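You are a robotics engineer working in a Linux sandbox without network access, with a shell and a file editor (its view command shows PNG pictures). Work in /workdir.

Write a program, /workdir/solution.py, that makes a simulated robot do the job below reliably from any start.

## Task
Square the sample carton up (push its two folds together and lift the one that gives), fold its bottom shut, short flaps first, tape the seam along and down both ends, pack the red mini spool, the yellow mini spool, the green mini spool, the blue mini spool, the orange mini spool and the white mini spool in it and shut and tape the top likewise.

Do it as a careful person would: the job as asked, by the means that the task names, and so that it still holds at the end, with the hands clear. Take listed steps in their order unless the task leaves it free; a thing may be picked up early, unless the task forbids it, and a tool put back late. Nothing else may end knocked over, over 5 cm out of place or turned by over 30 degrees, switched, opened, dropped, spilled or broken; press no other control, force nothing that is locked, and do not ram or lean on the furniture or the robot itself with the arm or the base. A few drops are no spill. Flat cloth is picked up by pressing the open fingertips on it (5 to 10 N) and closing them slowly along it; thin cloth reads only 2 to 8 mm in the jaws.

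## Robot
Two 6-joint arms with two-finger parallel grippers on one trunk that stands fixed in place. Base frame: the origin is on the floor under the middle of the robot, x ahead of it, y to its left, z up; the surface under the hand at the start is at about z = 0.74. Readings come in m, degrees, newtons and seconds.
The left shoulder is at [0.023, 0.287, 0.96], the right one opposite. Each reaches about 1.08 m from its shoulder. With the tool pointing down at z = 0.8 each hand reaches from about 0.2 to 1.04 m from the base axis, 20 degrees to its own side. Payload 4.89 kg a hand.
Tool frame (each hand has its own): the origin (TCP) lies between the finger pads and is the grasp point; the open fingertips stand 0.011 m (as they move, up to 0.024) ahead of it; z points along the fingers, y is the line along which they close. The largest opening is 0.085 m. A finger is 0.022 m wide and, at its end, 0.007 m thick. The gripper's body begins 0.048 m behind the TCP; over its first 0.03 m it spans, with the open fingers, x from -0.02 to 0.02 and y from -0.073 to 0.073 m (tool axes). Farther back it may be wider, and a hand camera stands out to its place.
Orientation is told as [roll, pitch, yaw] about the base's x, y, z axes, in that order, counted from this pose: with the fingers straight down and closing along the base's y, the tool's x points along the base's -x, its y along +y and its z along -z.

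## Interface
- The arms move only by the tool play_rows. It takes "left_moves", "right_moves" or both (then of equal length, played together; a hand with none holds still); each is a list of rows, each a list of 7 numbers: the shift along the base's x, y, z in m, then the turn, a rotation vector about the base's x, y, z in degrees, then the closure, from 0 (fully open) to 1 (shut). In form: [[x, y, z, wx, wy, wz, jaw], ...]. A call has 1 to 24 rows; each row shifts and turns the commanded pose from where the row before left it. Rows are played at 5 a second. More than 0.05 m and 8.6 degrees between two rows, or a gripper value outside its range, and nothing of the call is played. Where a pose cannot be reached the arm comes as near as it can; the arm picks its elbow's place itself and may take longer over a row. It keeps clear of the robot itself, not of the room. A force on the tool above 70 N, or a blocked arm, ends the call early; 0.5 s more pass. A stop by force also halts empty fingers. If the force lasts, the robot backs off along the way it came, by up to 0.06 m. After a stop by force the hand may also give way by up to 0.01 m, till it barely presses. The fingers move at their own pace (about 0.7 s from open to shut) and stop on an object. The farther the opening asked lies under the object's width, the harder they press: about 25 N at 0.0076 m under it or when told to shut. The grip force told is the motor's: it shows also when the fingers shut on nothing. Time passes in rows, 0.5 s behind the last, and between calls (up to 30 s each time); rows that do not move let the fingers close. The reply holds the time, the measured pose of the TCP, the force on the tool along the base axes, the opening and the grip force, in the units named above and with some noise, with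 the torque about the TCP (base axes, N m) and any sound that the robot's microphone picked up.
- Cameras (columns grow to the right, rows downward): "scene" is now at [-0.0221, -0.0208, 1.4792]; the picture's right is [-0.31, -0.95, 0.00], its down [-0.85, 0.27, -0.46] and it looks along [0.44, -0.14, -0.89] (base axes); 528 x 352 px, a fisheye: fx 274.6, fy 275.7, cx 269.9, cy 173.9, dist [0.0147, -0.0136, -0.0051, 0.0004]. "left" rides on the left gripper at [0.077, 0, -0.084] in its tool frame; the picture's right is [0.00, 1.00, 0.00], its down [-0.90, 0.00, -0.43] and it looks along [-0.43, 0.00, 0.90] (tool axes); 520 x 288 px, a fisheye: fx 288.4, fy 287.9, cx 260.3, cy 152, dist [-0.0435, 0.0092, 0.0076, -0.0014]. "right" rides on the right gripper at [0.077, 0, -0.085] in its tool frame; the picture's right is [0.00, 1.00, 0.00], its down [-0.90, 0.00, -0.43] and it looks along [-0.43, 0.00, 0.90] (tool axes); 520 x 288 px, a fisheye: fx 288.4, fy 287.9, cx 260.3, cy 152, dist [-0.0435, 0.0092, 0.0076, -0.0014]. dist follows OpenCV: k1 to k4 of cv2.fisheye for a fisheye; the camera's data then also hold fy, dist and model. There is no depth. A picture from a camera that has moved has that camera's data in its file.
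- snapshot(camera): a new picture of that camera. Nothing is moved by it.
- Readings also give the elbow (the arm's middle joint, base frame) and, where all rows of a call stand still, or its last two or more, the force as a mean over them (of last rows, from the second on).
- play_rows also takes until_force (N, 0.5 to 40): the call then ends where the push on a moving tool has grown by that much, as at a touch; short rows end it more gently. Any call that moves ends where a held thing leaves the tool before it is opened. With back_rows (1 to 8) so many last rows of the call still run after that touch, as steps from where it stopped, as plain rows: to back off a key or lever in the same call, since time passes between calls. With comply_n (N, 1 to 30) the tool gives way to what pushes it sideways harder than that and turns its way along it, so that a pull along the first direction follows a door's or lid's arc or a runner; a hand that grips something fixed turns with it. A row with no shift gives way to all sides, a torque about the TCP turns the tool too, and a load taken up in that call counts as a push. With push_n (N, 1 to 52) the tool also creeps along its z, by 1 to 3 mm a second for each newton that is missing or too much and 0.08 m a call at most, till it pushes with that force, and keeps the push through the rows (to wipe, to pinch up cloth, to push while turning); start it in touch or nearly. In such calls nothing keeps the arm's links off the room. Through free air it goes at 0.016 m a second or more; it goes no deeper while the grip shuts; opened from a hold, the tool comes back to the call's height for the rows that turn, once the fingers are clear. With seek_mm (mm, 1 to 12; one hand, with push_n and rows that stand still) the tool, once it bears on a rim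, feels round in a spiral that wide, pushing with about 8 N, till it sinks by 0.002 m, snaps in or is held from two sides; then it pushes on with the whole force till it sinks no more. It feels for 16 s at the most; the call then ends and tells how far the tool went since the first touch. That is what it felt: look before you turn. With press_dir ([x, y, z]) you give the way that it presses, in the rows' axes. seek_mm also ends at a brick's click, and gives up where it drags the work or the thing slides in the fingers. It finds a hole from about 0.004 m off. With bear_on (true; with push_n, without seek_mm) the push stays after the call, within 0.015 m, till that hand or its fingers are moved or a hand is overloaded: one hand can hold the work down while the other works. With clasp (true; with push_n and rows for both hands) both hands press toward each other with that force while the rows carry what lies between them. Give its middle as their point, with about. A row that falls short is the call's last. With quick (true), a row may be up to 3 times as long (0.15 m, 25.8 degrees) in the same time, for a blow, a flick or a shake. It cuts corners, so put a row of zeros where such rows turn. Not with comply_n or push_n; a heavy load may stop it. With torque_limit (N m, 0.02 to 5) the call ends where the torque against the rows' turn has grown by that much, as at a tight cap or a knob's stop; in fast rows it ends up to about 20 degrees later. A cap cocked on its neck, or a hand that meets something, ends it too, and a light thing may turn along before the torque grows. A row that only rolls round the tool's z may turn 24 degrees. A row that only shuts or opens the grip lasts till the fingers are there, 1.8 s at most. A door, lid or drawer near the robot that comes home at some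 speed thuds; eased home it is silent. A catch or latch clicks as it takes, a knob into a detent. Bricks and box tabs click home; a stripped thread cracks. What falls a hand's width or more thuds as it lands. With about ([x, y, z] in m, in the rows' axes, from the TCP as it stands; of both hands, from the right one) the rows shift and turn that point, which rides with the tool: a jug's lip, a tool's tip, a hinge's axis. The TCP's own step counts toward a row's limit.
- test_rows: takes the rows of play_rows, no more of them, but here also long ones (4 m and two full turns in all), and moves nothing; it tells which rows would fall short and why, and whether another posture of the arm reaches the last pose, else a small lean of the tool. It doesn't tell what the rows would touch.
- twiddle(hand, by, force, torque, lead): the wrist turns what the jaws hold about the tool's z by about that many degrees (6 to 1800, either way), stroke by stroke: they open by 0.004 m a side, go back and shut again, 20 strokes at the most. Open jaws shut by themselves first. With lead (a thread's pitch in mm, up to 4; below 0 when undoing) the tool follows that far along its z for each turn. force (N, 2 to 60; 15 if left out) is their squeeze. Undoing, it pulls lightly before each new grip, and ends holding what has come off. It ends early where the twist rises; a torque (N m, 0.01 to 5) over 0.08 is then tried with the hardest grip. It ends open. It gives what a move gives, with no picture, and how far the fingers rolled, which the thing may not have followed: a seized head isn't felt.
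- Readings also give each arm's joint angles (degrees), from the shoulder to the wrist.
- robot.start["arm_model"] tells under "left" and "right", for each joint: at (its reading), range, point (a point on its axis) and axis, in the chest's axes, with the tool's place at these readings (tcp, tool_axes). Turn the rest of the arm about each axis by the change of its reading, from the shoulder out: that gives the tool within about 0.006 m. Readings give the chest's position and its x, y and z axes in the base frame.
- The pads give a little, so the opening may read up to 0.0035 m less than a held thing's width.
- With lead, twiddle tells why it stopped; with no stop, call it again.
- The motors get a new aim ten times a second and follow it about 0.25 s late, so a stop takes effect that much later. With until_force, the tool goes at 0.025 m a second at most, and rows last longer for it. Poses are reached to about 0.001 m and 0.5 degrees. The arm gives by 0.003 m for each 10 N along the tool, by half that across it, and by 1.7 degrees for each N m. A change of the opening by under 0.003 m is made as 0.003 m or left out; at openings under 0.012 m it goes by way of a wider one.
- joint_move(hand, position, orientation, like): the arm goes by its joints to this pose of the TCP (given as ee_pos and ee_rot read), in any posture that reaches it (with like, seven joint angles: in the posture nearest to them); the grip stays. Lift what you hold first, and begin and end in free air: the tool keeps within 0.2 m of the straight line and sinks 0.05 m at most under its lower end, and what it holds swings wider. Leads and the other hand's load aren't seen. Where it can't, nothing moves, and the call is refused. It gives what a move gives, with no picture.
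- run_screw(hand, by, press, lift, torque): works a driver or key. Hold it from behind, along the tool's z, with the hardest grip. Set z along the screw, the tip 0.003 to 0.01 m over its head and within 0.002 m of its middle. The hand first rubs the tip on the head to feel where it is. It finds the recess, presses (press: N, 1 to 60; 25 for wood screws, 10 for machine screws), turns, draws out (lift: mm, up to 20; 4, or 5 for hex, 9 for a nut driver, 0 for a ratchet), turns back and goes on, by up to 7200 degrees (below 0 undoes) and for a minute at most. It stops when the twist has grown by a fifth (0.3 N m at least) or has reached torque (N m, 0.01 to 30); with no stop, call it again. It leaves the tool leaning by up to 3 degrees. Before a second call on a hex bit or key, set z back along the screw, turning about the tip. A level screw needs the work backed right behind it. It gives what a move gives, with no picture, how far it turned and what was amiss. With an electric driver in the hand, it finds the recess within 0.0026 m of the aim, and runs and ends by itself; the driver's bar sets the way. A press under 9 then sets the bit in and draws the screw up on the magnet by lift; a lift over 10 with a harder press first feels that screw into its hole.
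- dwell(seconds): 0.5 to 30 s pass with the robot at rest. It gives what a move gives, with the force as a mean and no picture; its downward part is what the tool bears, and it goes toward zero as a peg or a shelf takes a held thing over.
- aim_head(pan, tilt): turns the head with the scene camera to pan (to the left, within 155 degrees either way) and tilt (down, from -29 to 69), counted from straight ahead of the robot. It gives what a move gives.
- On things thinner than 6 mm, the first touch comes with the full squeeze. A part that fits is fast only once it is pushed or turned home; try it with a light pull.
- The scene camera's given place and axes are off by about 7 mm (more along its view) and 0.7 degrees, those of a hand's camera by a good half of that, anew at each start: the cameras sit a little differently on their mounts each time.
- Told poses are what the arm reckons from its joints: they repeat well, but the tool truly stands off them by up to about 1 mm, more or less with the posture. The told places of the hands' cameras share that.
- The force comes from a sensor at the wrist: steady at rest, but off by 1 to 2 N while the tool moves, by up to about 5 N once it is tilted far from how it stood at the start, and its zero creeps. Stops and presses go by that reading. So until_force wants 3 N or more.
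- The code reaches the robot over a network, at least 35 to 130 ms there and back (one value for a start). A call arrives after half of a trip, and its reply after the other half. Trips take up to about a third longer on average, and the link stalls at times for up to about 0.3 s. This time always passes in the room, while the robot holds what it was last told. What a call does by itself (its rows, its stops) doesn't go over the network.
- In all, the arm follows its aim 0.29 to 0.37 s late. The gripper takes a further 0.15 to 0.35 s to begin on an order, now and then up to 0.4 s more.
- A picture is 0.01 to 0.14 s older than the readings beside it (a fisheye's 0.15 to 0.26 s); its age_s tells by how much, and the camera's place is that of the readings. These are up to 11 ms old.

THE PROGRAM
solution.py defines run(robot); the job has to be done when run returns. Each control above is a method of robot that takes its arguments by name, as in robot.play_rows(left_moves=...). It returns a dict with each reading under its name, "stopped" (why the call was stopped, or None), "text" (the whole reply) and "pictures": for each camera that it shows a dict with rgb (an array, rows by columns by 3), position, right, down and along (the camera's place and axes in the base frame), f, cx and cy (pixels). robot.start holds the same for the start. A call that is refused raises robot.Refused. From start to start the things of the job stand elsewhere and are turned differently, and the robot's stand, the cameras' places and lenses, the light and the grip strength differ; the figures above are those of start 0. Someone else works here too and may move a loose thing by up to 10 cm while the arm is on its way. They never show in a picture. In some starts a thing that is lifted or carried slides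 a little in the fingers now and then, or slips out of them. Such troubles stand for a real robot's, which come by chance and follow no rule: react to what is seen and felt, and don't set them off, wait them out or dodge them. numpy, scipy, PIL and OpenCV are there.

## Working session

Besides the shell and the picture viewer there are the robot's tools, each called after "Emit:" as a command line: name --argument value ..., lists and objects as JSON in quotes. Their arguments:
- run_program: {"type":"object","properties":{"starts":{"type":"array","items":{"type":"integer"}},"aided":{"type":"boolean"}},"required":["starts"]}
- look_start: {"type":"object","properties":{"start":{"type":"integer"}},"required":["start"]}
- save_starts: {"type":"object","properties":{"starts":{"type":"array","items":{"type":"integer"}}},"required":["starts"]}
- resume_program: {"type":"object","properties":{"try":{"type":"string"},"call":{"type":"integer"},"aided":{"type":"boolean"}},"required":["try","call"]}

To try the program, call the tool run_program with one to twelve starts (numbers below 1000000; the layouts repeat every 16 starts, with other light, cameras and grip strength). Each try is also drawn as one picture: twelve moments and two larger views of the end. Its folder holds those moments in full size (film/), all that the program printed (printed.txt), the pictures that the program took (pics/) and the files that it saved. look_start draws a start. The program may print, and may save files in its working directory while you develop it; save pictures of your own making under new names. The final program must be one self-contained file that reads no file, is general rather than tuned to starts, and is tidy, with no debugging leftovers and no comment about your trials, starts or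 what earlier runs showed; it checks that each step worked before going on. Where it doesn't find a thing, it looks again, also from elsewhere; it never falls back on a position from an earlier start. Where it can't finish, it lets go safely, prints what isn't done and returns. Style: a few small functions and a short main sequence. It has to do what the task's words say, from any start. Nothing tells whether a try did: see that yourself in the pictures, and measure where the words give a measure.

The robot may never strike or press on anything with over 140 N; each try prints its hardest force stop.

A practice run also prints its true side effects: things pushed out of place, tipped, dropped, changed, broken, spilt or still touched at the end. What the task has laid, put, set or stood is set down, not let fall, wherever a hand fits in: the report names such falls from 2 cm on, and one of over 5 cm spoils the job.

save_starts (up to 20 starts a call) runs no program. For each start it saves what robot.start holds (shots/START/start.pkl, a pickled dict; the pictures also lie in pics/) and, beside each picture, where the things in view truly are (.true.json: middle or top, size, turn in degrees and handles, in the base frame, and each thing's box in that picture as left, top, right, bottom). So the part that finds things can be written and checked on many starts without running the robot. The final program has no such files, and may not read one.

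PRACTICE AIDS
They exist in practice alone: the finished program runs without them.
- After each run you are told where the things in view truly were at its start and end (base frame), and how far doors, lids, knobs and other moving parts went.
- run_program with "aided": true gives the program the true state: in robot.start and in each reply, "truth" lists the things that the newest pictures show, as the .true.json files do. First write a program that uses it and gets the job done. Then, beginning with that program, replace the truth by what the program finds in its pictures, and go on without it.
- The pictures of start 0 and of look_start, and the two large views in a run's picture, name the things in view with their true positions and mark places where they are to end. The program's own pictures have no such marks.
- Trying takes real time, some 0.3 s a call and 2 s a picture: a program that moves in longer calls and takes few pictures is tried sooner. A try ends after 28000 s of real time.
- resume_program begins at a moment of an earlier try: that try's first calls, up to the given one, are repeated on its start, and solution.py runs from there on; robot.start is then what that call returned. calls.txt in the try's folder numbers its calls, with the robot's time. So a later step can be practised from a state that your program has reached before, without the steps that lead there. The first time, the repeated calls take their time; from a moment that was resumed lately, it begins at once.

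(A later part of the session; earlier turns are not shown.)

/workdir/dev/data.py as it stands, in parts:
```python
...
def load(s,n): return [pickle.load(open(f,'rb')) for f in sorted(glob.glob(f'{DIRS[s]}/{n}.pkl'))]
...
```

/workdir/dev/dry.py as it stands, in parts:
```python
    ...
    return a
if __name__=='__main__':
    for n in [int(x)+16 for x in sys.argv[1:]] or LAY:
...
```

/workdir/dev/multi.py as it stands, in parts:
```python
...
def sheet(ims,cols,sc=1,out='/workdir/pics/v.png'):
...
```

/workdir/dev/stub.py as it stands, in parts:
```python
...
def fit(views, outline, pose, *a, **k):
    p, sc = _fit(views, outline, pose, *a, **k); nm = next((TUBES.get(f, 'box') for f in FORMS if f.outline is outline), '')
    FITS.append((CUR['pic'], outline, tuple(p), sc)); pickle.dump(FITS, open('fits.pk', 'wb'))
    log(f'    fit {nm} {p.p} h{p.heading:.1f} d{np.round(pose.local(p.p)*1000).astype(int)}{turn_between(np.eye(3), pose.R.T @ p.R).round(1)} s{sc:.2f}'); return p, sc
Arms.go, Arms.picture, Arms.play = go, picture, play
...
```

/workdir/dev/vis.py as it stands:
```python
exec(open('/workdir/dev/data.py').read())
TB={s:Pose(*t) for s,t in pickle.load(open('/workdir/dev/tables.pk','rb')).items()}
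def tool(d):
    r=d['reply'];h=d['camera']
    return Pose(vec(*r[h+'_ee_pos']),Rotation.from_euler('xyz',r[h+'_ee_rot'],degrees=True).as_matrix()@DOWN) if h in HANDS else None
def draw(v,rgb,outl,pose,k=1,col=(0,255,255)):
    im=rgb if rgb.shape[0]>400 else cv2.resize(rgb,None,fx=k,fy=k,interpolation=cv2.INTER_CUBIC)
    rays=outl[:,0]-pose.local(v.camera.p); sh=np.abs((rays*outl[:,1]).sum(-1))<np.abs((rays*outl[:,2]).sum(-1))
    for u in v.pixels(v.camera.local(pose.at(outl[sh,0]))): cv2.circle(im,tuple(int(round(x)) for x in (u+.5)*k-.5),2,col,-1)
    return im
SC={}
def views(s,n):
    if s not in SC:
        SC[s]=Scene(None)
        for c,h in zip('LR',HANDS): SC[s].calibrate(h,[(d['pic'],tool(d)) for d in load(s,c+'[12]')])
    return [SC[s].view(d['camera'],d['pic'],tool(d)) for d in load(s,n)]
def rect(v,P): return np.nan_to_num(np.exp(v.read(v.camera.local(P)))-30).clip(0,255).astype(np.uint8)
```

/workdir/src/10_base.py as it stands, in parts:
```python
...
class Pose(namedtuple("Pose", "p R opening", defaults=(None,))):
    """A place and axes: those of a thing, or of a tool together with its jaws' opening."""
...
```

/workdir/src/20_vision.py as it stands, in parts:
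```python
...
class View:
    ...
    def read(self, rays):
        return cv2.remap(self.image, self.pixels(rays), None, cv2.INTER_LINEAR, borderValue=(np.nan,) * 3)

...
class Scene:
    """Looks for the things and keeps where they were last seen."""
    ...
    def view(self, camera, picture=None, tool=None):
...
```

```bash
cd /workdir && for s in 0 2 1; do echo "== $s"; dev/sec 041_$s '## stand' '## shut'; done; grep -A9 p014_find runs/041_start0/log.txt | tail -5;  grep -A9 p012_find runs/041_start2/log.txt | tail -5
cat > dev/ov.py <<'EOF'
# ov.py cols scale RUN_START:glob ... -> pictures with the best fit drawn
exec(open('/workdir/dev/vis.py').read())
def runviews(a):
    rs,g=a.split(':'); r,s=rs.split('_')
    for f in sorted(glob.glob(f'/workdir/runs/{r}_start{s}/{g}.pkl')):
        d=pickle.load(open(f,'rb')); S=Scene(None); S.camera_errors[d['camera']]=d['err'] if d['err'] is not None else 0*X
        v=S.view(d['camera'],d['pic'],tool(d)); v.d=d; v.name=f[14:-4].replace('_start','_'); n=f.split('/')[-1][:-4]
        try: v.fits=[x for x in pickle.load(open(f.rsplit('/',1)[0]+'/fits.pk','rb')) if x[0]==n]
        except Exception: v.fits=[]
        yield v
if __name__=='__main__':
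    ims=[]
    for a in sys.argv[3:]:
        for v in runviews(a):
            im=cv2.resize(v.d['pic']['rgb'],None,fx=2,fy=2,interpolation=cv2.INTER_CUBIC); t=v.name
            if v.fits: _,o,p,sc=max(v.fits,key=lambda x:x[3]); draw(v,im,o,Pose(*p),2); t+=f' {sc:.2f}'
            ims.append((im,t))
    sheet(ims,int(sys.argv[1]),float(sys.argv[2])/2)
EOF
python3 dev/ov.py 3 1 '041_0:p01[45]*' '041_2:p012*' '041_1:p011*' '041_1:*inspect'
```

```text
== 0
## stand it bottom up 183.0
192.5 quarter_t.tr l[890 -161 823] e[0 0 0] F[1 -1 1] o85 r[831 -482 823] e[0 1 0] F[-2 0 1] o85 
194.5 quarter_t. l[888 -183 826] e[3 5 3] F[4 10 5] o85 r[835 -459 822] e[-1 -4 0] F[-5 -13 0] o86 
201.9 quarter_t. l[718 -106 901] e[2 0 6] F[10 1 12] o85 r[767 -373 896] e[1 1 1] F[-1 -4 -1] o86 
204.8 quarter_t. l[710 -80 875] e[-1 0 0] F[3 1 -1] o85 r[773 -400 875] e[1 1 0] F[1 -1 0] o85 
206.8 quarter_t. l[711 -80 956] e[0 -1 1] F[2 0 -1] o85 r[773 -401 955] e[0 0 0] F[0 0 1] o85 
211.5 tip_over.pa l[499 450 1079] e[-1 0 -1] F[0 -1 0] o85 
218.1 look_at.st r[643 -241 1248] e[1 -1 0] F[0 -1 0] o85 
 # p015_find_carton ton[0.655, -0.148, 0.742] y-58 t0
 fit box [ 0.6453 -0.221 0.876 ] h32.1 d[-91 37 0][ 0. 0. 21.3] s0.28
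221.0 look_at.st r[630 -318 1340] e[0 0 -1] F[0 0 0] o85 
 # p016_find_carton ton[0.655, -0.148, 0.742] y-58 t0
 fit box [ 0.658 -0.2716 0.876 ] h31.9 d[-88 -15 0][ 0. 0. 21.1] s0.24
225.7 look_at.st r[624 -172 1342] e[0 0 0] F[0 0 0] o85 
 # p017_find_carton ton[0.655, -0.148, 0.742] y-58 t0
 fit box [ 0.653 -0.1937 0.876 ] h32.4 d[-79 62 0][ 0. 0. 21.6] s0.31
230.6 slide_by_.tr r[580 -241 1004] e[1 0 0] F[0 0 1] o50 
232.3 slide_by_.gr r[580 -241 1004] e[1 0 0] F[0 0 1] o0 
 !! 232.3 Trouble('the hand missed the flap')
Traceback (most recent call last):
<run_path>.Trouble: the hand missed the flap


== 2
## stand it bottom up 147.0
156.9 quarter_t.tr l[927 -64 824] e[-1 1 1] F[-2 1 0] o85 r[761 -345 823] e[0 0 0] F[-1 -1 0] o86 
158.8 quarter_t. l[914 -86 825] e[0 2 2] F[0 2 2] o86 r[775 -323 822] e[0 -1 -1] F[-3 -3 -3] o85 
 !! 158.8 Trouble('the hands did not get hold of the carton')
Traceback (most recent call last):
<run_path>.Trouble: the hands did not get hold of the carton


== 1
## stand it bottom up 136.2
146.6 quarter_t.tr l[753 -7 826] e[0 0 0] F[2 -1 1] o85 r[804 -330 827] e[0 1 1] F[-1 -1 4] o85 
148.5 quarter_t. l[757 -32 826] e[-1 3 0] F[2 6 1] o85 r[800 -305 828] e[0 -1 1] F[1 -7 4] o85 
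153.3 quarter_t. l[720 -64 894] e[0 3 -1] F[1 5 0] o85 r[764 -338 896] e[0 -1 1] F[0 -4 2] o85 
156.3 quarter_t. l[716 -40 874] e[0 1 -1] F[2 -2 1] o85 r[768 -363 876] e[0 1 1] F[-1 2 3] o85 
158.0 quarter_t. l[716 -40 955] e[-1 1 0] F[2 -1 0] o85 r[768 -363 955] e[-1 1 0] F[0 2 2] o85 
162.5 tip_over.pa l[500 451 1080] e[0 1 -1] F[1 0 0] o85 
169.0 look_at.st r[643 -203 1248] e[-1 -1 -1] F[1 0 -1] o85 
 # p012_find_carton lw=90 ton[0.656, -0.215, 0.876] y-81 t90 mid[ 0.742 -0.201 0.876]
 fit box [ 0.746 -0.2028 0.876 ] h8.8 d[ 3 -1 0][ 0. 0. -0.3] s0.46
173.0 slide_by_.tr r[660 -216 1004] e[0 0 0] F[0 0 0] o50 
174.8 slide_by_.gr r[660 -216 1004] e[0 0 0] F[0 0 0] o4 
178.5 slide_by_. r[693 -273 1004] e[0 1 0] F[0 -1 0] o4 
180.2 slide_by_.gr r[693 -273 1004] e[0 1 0] F[0 -1 0] o40 
181.3 slide_by_.sh r[693 -273 1064] e[0 0 0] F[0 0 0] o40 
183.5 look_at.st r[643 -202 1248] e[0 0 0] F[0 0 0] o85 
 # p013_find_carton lw=81 ton[0.691, -0.272, 0.876] y-35 t90 mid[ 0.751 -0.209 0.876]
 fit box [ 0.7639 -0.2206 0.876 ] h56.2 d[ -3 -28 0][0. 0. 1.2] s0.41
    fit 50 [ 0.8703 -0.2509  0.74  ] h-9.9 d[ 0 59  0][0.  0.  0.8] s0.21
    fit 60 [ 0.8674 -0.2686  0.74  ] h-10.2 d[ 0 41  0][0.  0.  0.6] s0.22
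    fit 70 [ 0.8651 -0.2926  0.74  ] h-10.4 d[ 3 17  0][0.  0.  0.3] s0.37
    fit 80 [ 0.8598 -0.3206  0.74  ] h-9.7 d[  3 -11   0][0.  0.  1.1] s0.36
    fit 90 [ 0.8554 -0.3482  0.74  ] h-7.9 d[  4 -39   0][0.  0.  2.9] s0.28
    fit 50 [ 0.8793 -0.1413  0.74  ] h-30.3 d[-2 60  0][0.  0.  0.1] s0.24
    fit 60 [ 0.8671 -0.1585  0.74  ] h-31.2 d[-3 39  0][ 0.   0.  -0.8] s0.32
    fit 70 [ 0.8582 -0.1797  0.74  ] h-30.8 d[ 0 16  0][ 0.   0.  -0.3] s0.48
    fit 80 [ 0.8426 -0.2045  0.74  ] h-30.7 d[ -1 -13   0][ 0.   0.  -0.2] s0.42
    fit 90 [ 0.8257 -0.2265  0.74  ] h-31.0 d[ -5 -41   0][ 0.   0.  -0.5] s0.38
```

View /workdir/pics/v.png

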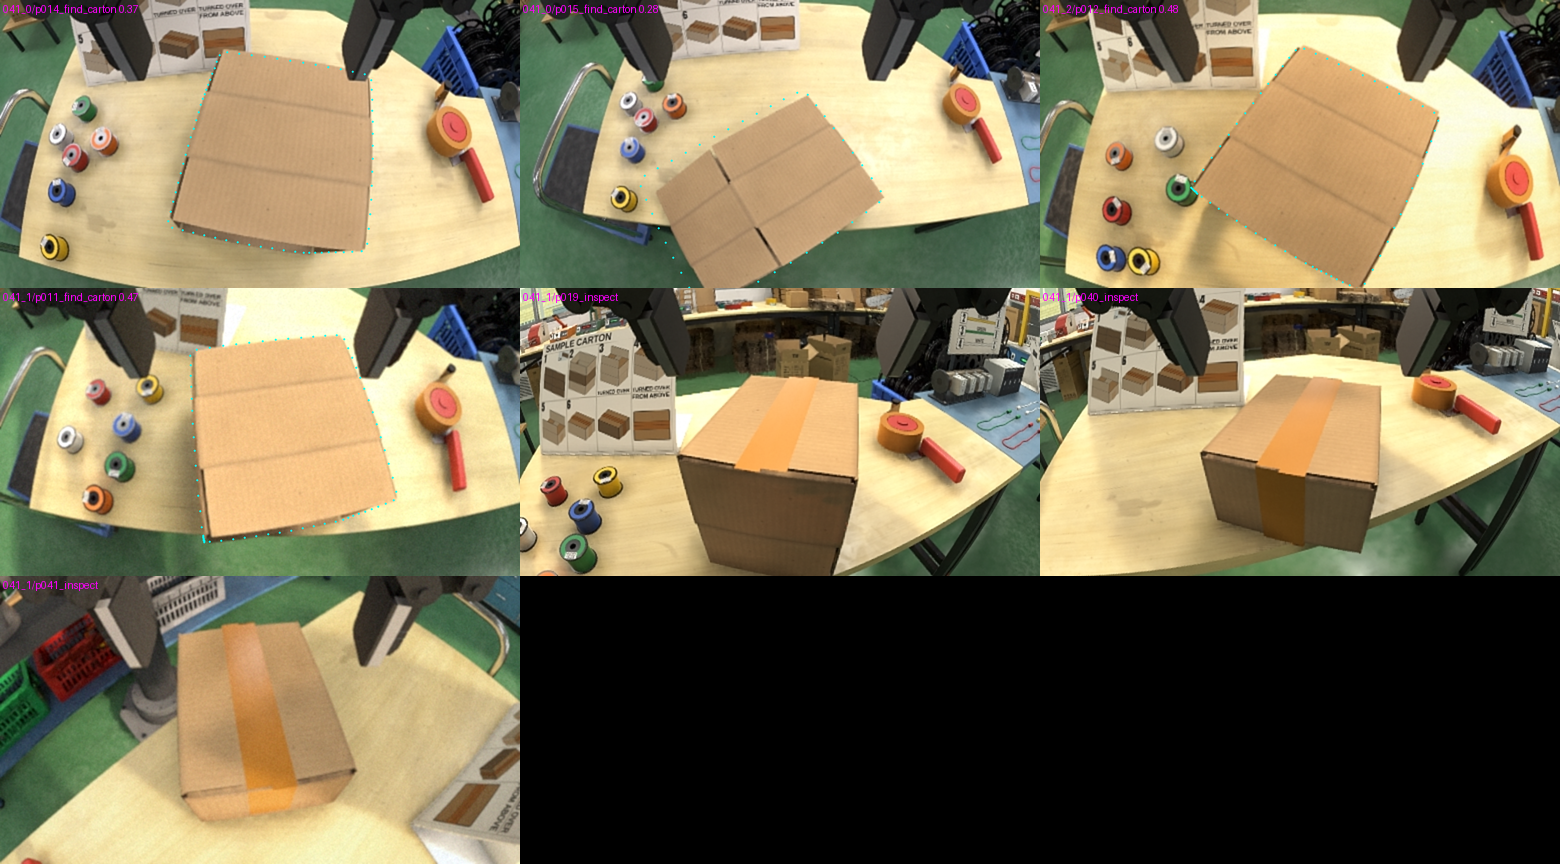

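```bash
cd /workdir && dev/sec 041_1 '## shut and tape the bot' '## pack the yel' 150; dev/sec 041_1 '## shut and tape the top' 'inspect' 150 | grep -A30 'take_gun.sh'
```

```text
## shut and tape the bottom 183.5
188.5 fold_shor.tr l[622 -126 1014] e[1 -1 0] F[2 -1 0] o0 r[852 -282 1006] e[1 0 -1] F[1 0 0] o85 
195.4 fold_shor. l[690 -172 950] e[1 -1 0] F[2 -1 1] o0 r[763 -224 936] e[1 -1 2] F[1 -1 6] o86 
197.5 fold_long. l[721 -88 995] e[0 -1 0] F[2 0 1] o40 
199.0 fold_long.gr l[721 -88 995] e[0 -1 0] F[2 2 1] o4 
202.1 fold_long. l[688 -138 964] e[0 -1 1] F[0 2 1] o4 
204.4 fold_long. r[696 -322 1011] e[0 0 0] F[0 -1 1] o85 
209.4 fold_long. r[779 -269 941] e[0 1 5] F[-2 2 11] o86 
211.6 fold_long. l[703 -117 986] e[1 -1 0] F[3 -2 0] o4 
212.9 fold_long.gr l[702 -117 988] e[0 -1 1] F[2 -1 1] o20 
216.2 fold_long. l[724 -145 1003] e[1 -1 1] F[1 0 0] o85 
219.1 fold_long. l[702 -180 943] e[1 -2 11] F[4 -3 18] o86 
220.6 fold_long.sh r[779 -270 1036] e[0 0 0] F[0 -1 1] o85 
221.5 fold_long.pr l[702 -180 942] e[1 -3 14] F[3 -2 21] o87 
223.3 fold_long.pr l[702 -180 942] e[1 -2 16] F[3 -2 27] o87 
227.1 take_gun.tr r[791 -567 868] e[0 0 0] F[0 -2 1] o85 
 # p014_gun_under_hand lw=92 ton[0.726, -0.298, 0.876] y-34 t90 gun[0.747, -0.564, 0.769] y-4 t0 Kbf=90 lbf=90 fbf=90 Ktf=2 mid[ 0.771 -0.224 0.876]
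 fit [ 0.7449 -0.5645 0.769 ] h-4.9 d[ 0 -1 0][ 0. 0. -0.8] s0.66
229.8 take_gun. r[790 -568 769] e[0 0 0] F[0 -3 1] o50 
231.9 take_gun.gr r[791 -568 768] e[0 0 -1] F[1 -3 2] o22 
233.6 take_gun.sh r[791 -568 819] e[0 0 0] F[0 -2 -3] o22 
244.1 tape_seam.tr r[962 -354 1060] e[-1 0 1] F[0 -1 -1] o22 
 # p015_gun_in_hand lw=92 ton[0.726, -0.298, 0.876] y-33 t90 gun[0.969, -0.359, 1.103] y146 t90 Kbf=90 lbf=90 rbf=90 fbf=90 mid[ 0.7715 -0.224 0.876 ]
 fit [ 0.9562 -0.3816 0.971 ] h147.8 d[ 2 -1 0][-0. -0.2 0. ] s0.54
246.3 tape_seam. r[937 -338 1031] e[-1 0 0] F[0 0 -2] o22 
247.2 tape_seam.pr r[935 -336 1032] e[0 0 0] F[2 -2 -1] o22 
248.1 tape_seam.pr r[933 -335 1032] e[1 -1 1] F[3 -3 -1] o22 
256.2 tape_seam. r[897 -310 1130] e[0 1 3] F[0 -1 6] o22 rip, rip, rip
259.9 tape_seam. r[825 -262 1134] e[-1 1 4] F[1 -2 7] o22 rip, rip, rip
 # p016_gun_in_hand lw=92 ton[0.726, -0.298, 0.876] y-33 t90 gun[0.82, -0.259, 1.178] y-33 t90 Kbf=90 lbf=90 rbf=90 fbf=90 mid[ 0.7715 -0.224 0.876 ]
 fit [ 0.8427 -0.3046 1.0532] h-32.5 d[0 0 0][-0. 0.2 -0. ] s0.53
 ! stopped 262.0 stopped in row 3 (left hand): the held thing left the tool; the commanded pose is now the measured one
264.4 tape_seam. l[791 -150 972] e[0 0 0] F[1 -2 1] o40 
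266.3 tape_seam. l[791 -150 952] e[-1 0 11] F[1 -2 19] o41 
267.2 tape_seam.pr l[791 -150 952] e[-1 0 13] F[1 -2 25] o41 
276.5 tape_seam. r[575 -95 1097] e[-1 0 0] F[-1 -2 -2] o22 rip, rip, rip rip, rip
 # p017_gun_in_hand lw=92 ton[0.725, -0.299, 0.876] y-33 t90 gun[0.551, -0.079, 1.13] y-34 t90 Kbf=90 lbf=90 fbf=90 mid[ 0.7705 -0.225 0.876 ]
 fit [ 0.6246 -0.1597 1.0516] h-33.4 d[0 0 0][ 0. 0.4 -0. ] s0.53
280.7 tape_seam. r[535 -66 1055] e[1 0 1] F[0 -3 -1] o22 
284.7 tape_seam. r[537 -67 978] e[1 1 1] F[0 -3 -1] o22 
286.7 tape_seam. r[552 -77 1168] e[1 0 1] F[0 -2 -2] o22 snap
287.9 tape_seam.sh l[791 -150 998] e[0 0 0] F[1 -2 0] o40 
292.8 seal.pa l[500 450 1079] e[0 0 -1] F[0 0 0] o85 
301.6 set_down.tr r[790 -569 820] e[1 0 1] F[0 -3 -3] o22 
304.8 set_down. r[789 -568 770] e[0 1 1] F[0 -2 -3] o22 
306.2 set_down.re r[789 -568 771] e[0 0 2] F[0 -2 1] o50 
307.3 set_down.sh r[788 -568 840] e[-1 0 1] F[0 -2 1] o50 
316.0 look_at.st r[675 -220 1182] e[1 1 1] F[0 0 0] o85 
 # p018_find_carton lw=92 ton[0.726, -0.298, 0.876] y-33 t90 Kbf=90 lbf=90 rbf=90 fbf=90 mid[ 0.771 -0.224 0.876]
 fit box [ 0.7712 -0.2262 0.876 ] h56.6 d[ 0 -9 0][0. 0. 1.6] s0.48
319.0 inspect.pa r[500 -450 1080] e[0 0 0] F[0 0 0] o85 
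323.2 look_at.st l[577 -144 1065] e[0 -1 0] F[2 0 1] o85 
 # p019_inspect lw=92 ton[0.726, -0.298, 0.876] y-33 t90 Kbf=90 lbf=90 rbf=90 fbf=90 mid[ 0.771 -0.224 0.876]
327.5 inspect.pa l[500 450 1080] e[0 0 0] F[0 0 0] o85 
inspect the right hand cannot reach [ 0.86 -0.3 1.12]
## turn it upright 327.5
334.0 quarter_t.tr l[843 -120 874] e[0 -1 -1] F[3 -2 2] o85 r[702 -335 875] e[1 0 0] F[0 -2 3] o85 
335.9 quarter_t. l[829 -140 876] e[2 2 0] F[6 4 1] o85 r[715 -313 875] e[-1 -2 0] F[-4 -9 2] o85 
340.9 quarter_t. l[726 -100 883] e[0 2 0] F[1 5 1] o85 r[759 -305 883] e[1 -3 0] F[0 -6 2] o85 
343.8 quarter_t. l[722 -76 863] e[0 -1 0] F[2 -2 1] o85 r[763 -330 862] e[0 0 -1] F[-1 2 3] o85 
346.4 quarter_t. l[722 -75 943] e[0 0 0] F[2 -1 1] o85 r[763 -330 942] e[0 -1 -1] F[-1 1 2] o85 
351.2 tip_over.pa l[500 449 1081] e[0 -1 1] F[1 0 0] o85 
357.8 look_at.st r[645 -202 1228] e[-1 0 0] F[1 0 1] o85 
 # p020_find_carton lw=92 ton[0.76, -0.288, 0.863] y-80 t92 Kbf=90 lbf=90 fbf=90 mid[ 0.7445 -0.2025 0.8635]
 fit box [ 0.7455 -0.1998 0.8636] h9.6 d[3 2 0][0. 0. 0.5] s0.54
365.2 quarter_t.tr l[725 -72 863] e[0 1 1] F[3 -2 1] o85 r[769 -327 862] e[1 0 -1] F[0 0 3] o85 
367.1 quarter_t. l[731 -97 864] e[1 3 1] F[3 4 2] o85 r[764 -302 862] e[0 -3 -1] F[-1 -7 4] o85 
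371.9 quarter_t. l[727 -98 812] e[1 4 0] F[3 4 0] o85 r[758 -303 812] e[0 -1 0] F[-2 -3 4] o85 
374.8 quarter_t. l[722 -74 793] e[0 1 1] F[2 -2 1] o85 r[762 -329 791] e[0 1 -1] F[-1 3 3] o85 
376.5 quarter_t. l[722 -74 873] e[0 1 1] F[2 -1 1] o85 r[763 -329 872] e[0 0 0] F[0 1 2] o85 
381.6 tip_over.pa l[500 450 1079] e[0 0 -1] F[1 0 0] o85 
388.6 look_at.st r[654 -203 1179] e[0 -1 -2] F[1 1 0] o85 
 # p021_find_carton lw=92 ton[0.754, -0.287, 0.792] y-171 t90 rbf=90 mid[ 0.7425 -0.201 0.792 ]
 fit box [ 0.7437 -0.2023 0.7928] h97.9 d[ 0 -1 0][ 0. 0. -1.2] s0.44
391.8 slide_by_.tr r[755 -288 921] e[-1 0 0] F[1 1 0] o50 
393.3 slide_by_.gr r[755 -288 921] e[-1 0 0] F[0 0 0] o4 
396.7 slide_by_. r[692 -174 921] e[-1 0 0] F[1 0 1] o4 
398.2 slide_by_.gr r[692 -174 921] e[0 0 1] F[1 0 1] o40 
399.3 slide_by_.sh r[693 -174 981] e[0 0 1] F[1 0 1] o40 
## pack the red spool 399.3
401.9 look_at.st r[653 -103 1182] e[0 0 1] F[0 -1 0] o85 
 # p022_find_carton lw=92 ton[0.692, -0.174, 0.792] y145 t90 rbf=90 mid[ 0.744 -0.1045 0.792 ]
 fit box [ 0.7421 -0.1062 0.7928] h54.8 d[-3 -1 0][ 0. 0. -0.2] s0.44
405.3 pack.pa r[500 -450 1079] e[0 0 -1] F[1 0 1] o85 
409.6 take_spoo.tr l[916 221 843] e[-1 0 1] F[1 0 0] o85 
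 # p023_spool_under ton[0.692, -0.174, 0.792] y145 t90 Kbf=90 rbf=90 mid[ 0.744 -0.1045 0.792 ]
 fit [0.9183 0.2208 0.778 ] h0.0 d[ 2 -1 0][0. 0. 0.] s0.66
411.9 take_spoo. l[919 221 767] e[0 0 0] F[1 0 0] o74 
414.1 take_spoo.gr l[919 221 767] e[0 0 0] F[1 0 0] o54 
418.6 put_in_sl.tr l[766 -153 984] e[0 0 0] F[1 0 0] o54 
421.5 put_in_sl. l[778 -173 823] e[1 0 0] F[0 0 0] o54 
423.7 put_in_sl. l[778 -174 775] e[1 0 1] F[1 -1 0] o54 
425.0 put_in_sl.re l[778 -174 775] e[1 0 1] F[0 -1 1] o63 
428.3 put_in_sl. l[767 -153 984] e[1 0 0] F[1 0 0] o63 
665.0 take_gun.sh r[789 -568 818] e[0 0 -1] F[0 -2 -2] o22 
674.7 tape_seam.tr r[939 -243 977] e[0 0 1] F[-1 0 -1] o22 
 # p036_gun_in_hand ton[0.691, -0.177, 0.792] y145 t90 gun[0.945, -0.249, 1.021] y141 t91 Kbf=90 fbf=90 Ktf=90 ltf=90 ftf=90 mid[ 0.7425 -0.107 0.792 
 fit [ 0.9333 -0.2702 0.8886] h139.6 d[ 1 -1 -1][-0. 0.6 0. ] s0.55
676.8 tape_seam. r[914 -224 948] e[0 1 1] F[0 -1 -1] o22 
677.9 tape_seam.pr r[911 -224 947] e[0 0 0] F[-1 0 -1] o22 
678.8 tape_seam.pr r[909 -221 947] e[0 0 0] F[0 -1 -1] o22 
679.7 tape_seam.pr r[907 -220 947] e[0 0 0] F[0 -2 -1] o22 
680.7 tape_seam.pr r[905 -219 947] e[1 0 0] F[2 -2 -1] o22 
681.6 tape_seam.pr r[903 -218 948] e[1 -1 1] F[3 -3 -2] o22 rip
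689.7 tape_seam. r[866 -192 1046] e[-1 1 2] F[1 -1 6] o22 rip, snap, rip, rip, rip
693.0 tape_seam. r[803 -147 1050] e[-1 1 4] F[1 -2 8] o22 rip, rip
 # p037_gun_in_hand gun[0.798, -0.144, 1.094] y-35 t90 Kbf=90 fbf=90 Ktf=90 ltf=90 rtf=90 ftf=90
 fit [ 0.8198 -0.191 0.9693] h-36.6 d[0 0 0][ 0. -0.4 -0. ] s0.54
 ! stopped 695.1 stopped in row 3 (left hand): the held thing left the tool; the commanded pose is now the measured one
697.5 tape_seam. l[771 -36 888] e[0 0 0] F[2 -2 0] o40 
699.4 tape_seam. l[771 -35 868] e[0 0 10] F[-2 -1 22] o41 
700.3 tape_seam.pr l[772 -35 868] e[0 0 13] F[-3 -1 27] o41 
709.6 tape_seam. r[556 23 1016] e[-1 -1 2] F[1 -3 6] o22 rip, rip, rip rip, rip
 # p038_gun_in_hand ton[0.691, -0.177, 0.792] y145 t90 gun[0.531, 0.04, 1.048] y-35 t90 Kbf=90 Ktf=90 ltf=90 rtf=90 ftf=90 mid[ 0.7425 -0.107 0.792 ]
 fit [ 0.6052 -0.0435 0.9731] h-34.5 d[0 0 0][ 0. 0.4 -0. ] s0.54
713.7 tape_seam. r[514 53 972] e[-3 1 2] F[-4 0 2] o22 rip
717.6 tape_seam. r[515 53 894] e[-2 1 1] F[-6 1 0] o22 rip, snap, rip
719.5 tape_seam. r[531 42 1084] e[-1 0 1] F[-1 -1 -2] o22 snap
 ! stopped 720.5 stopped in row 2 (left hand): the held thing left the tool; the commanded pose is now the measured one
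722.4 tape_seam.sh l[772 -36 914] e[0 0 0] F[1 -2 0] o40 
727.1 seal.pa l[499 450 1081] e[-1 0 1] F[1 -1 0] o85 
735.2 set_down.tr r[792 -501 820] e[-1 0 1] F[0 -2 -2] o22 
737.5 set_down. r[794 -501 769] e[0 0 0] F[0 -2 -2] o22 
739.0 set_down.re r[793 -501 769] e[0 0 0] F[0 -2 2] o50 
740.1 set_down.sh r[793 -501 839] e[0 0 0] F[0 -2 2] o50 
```

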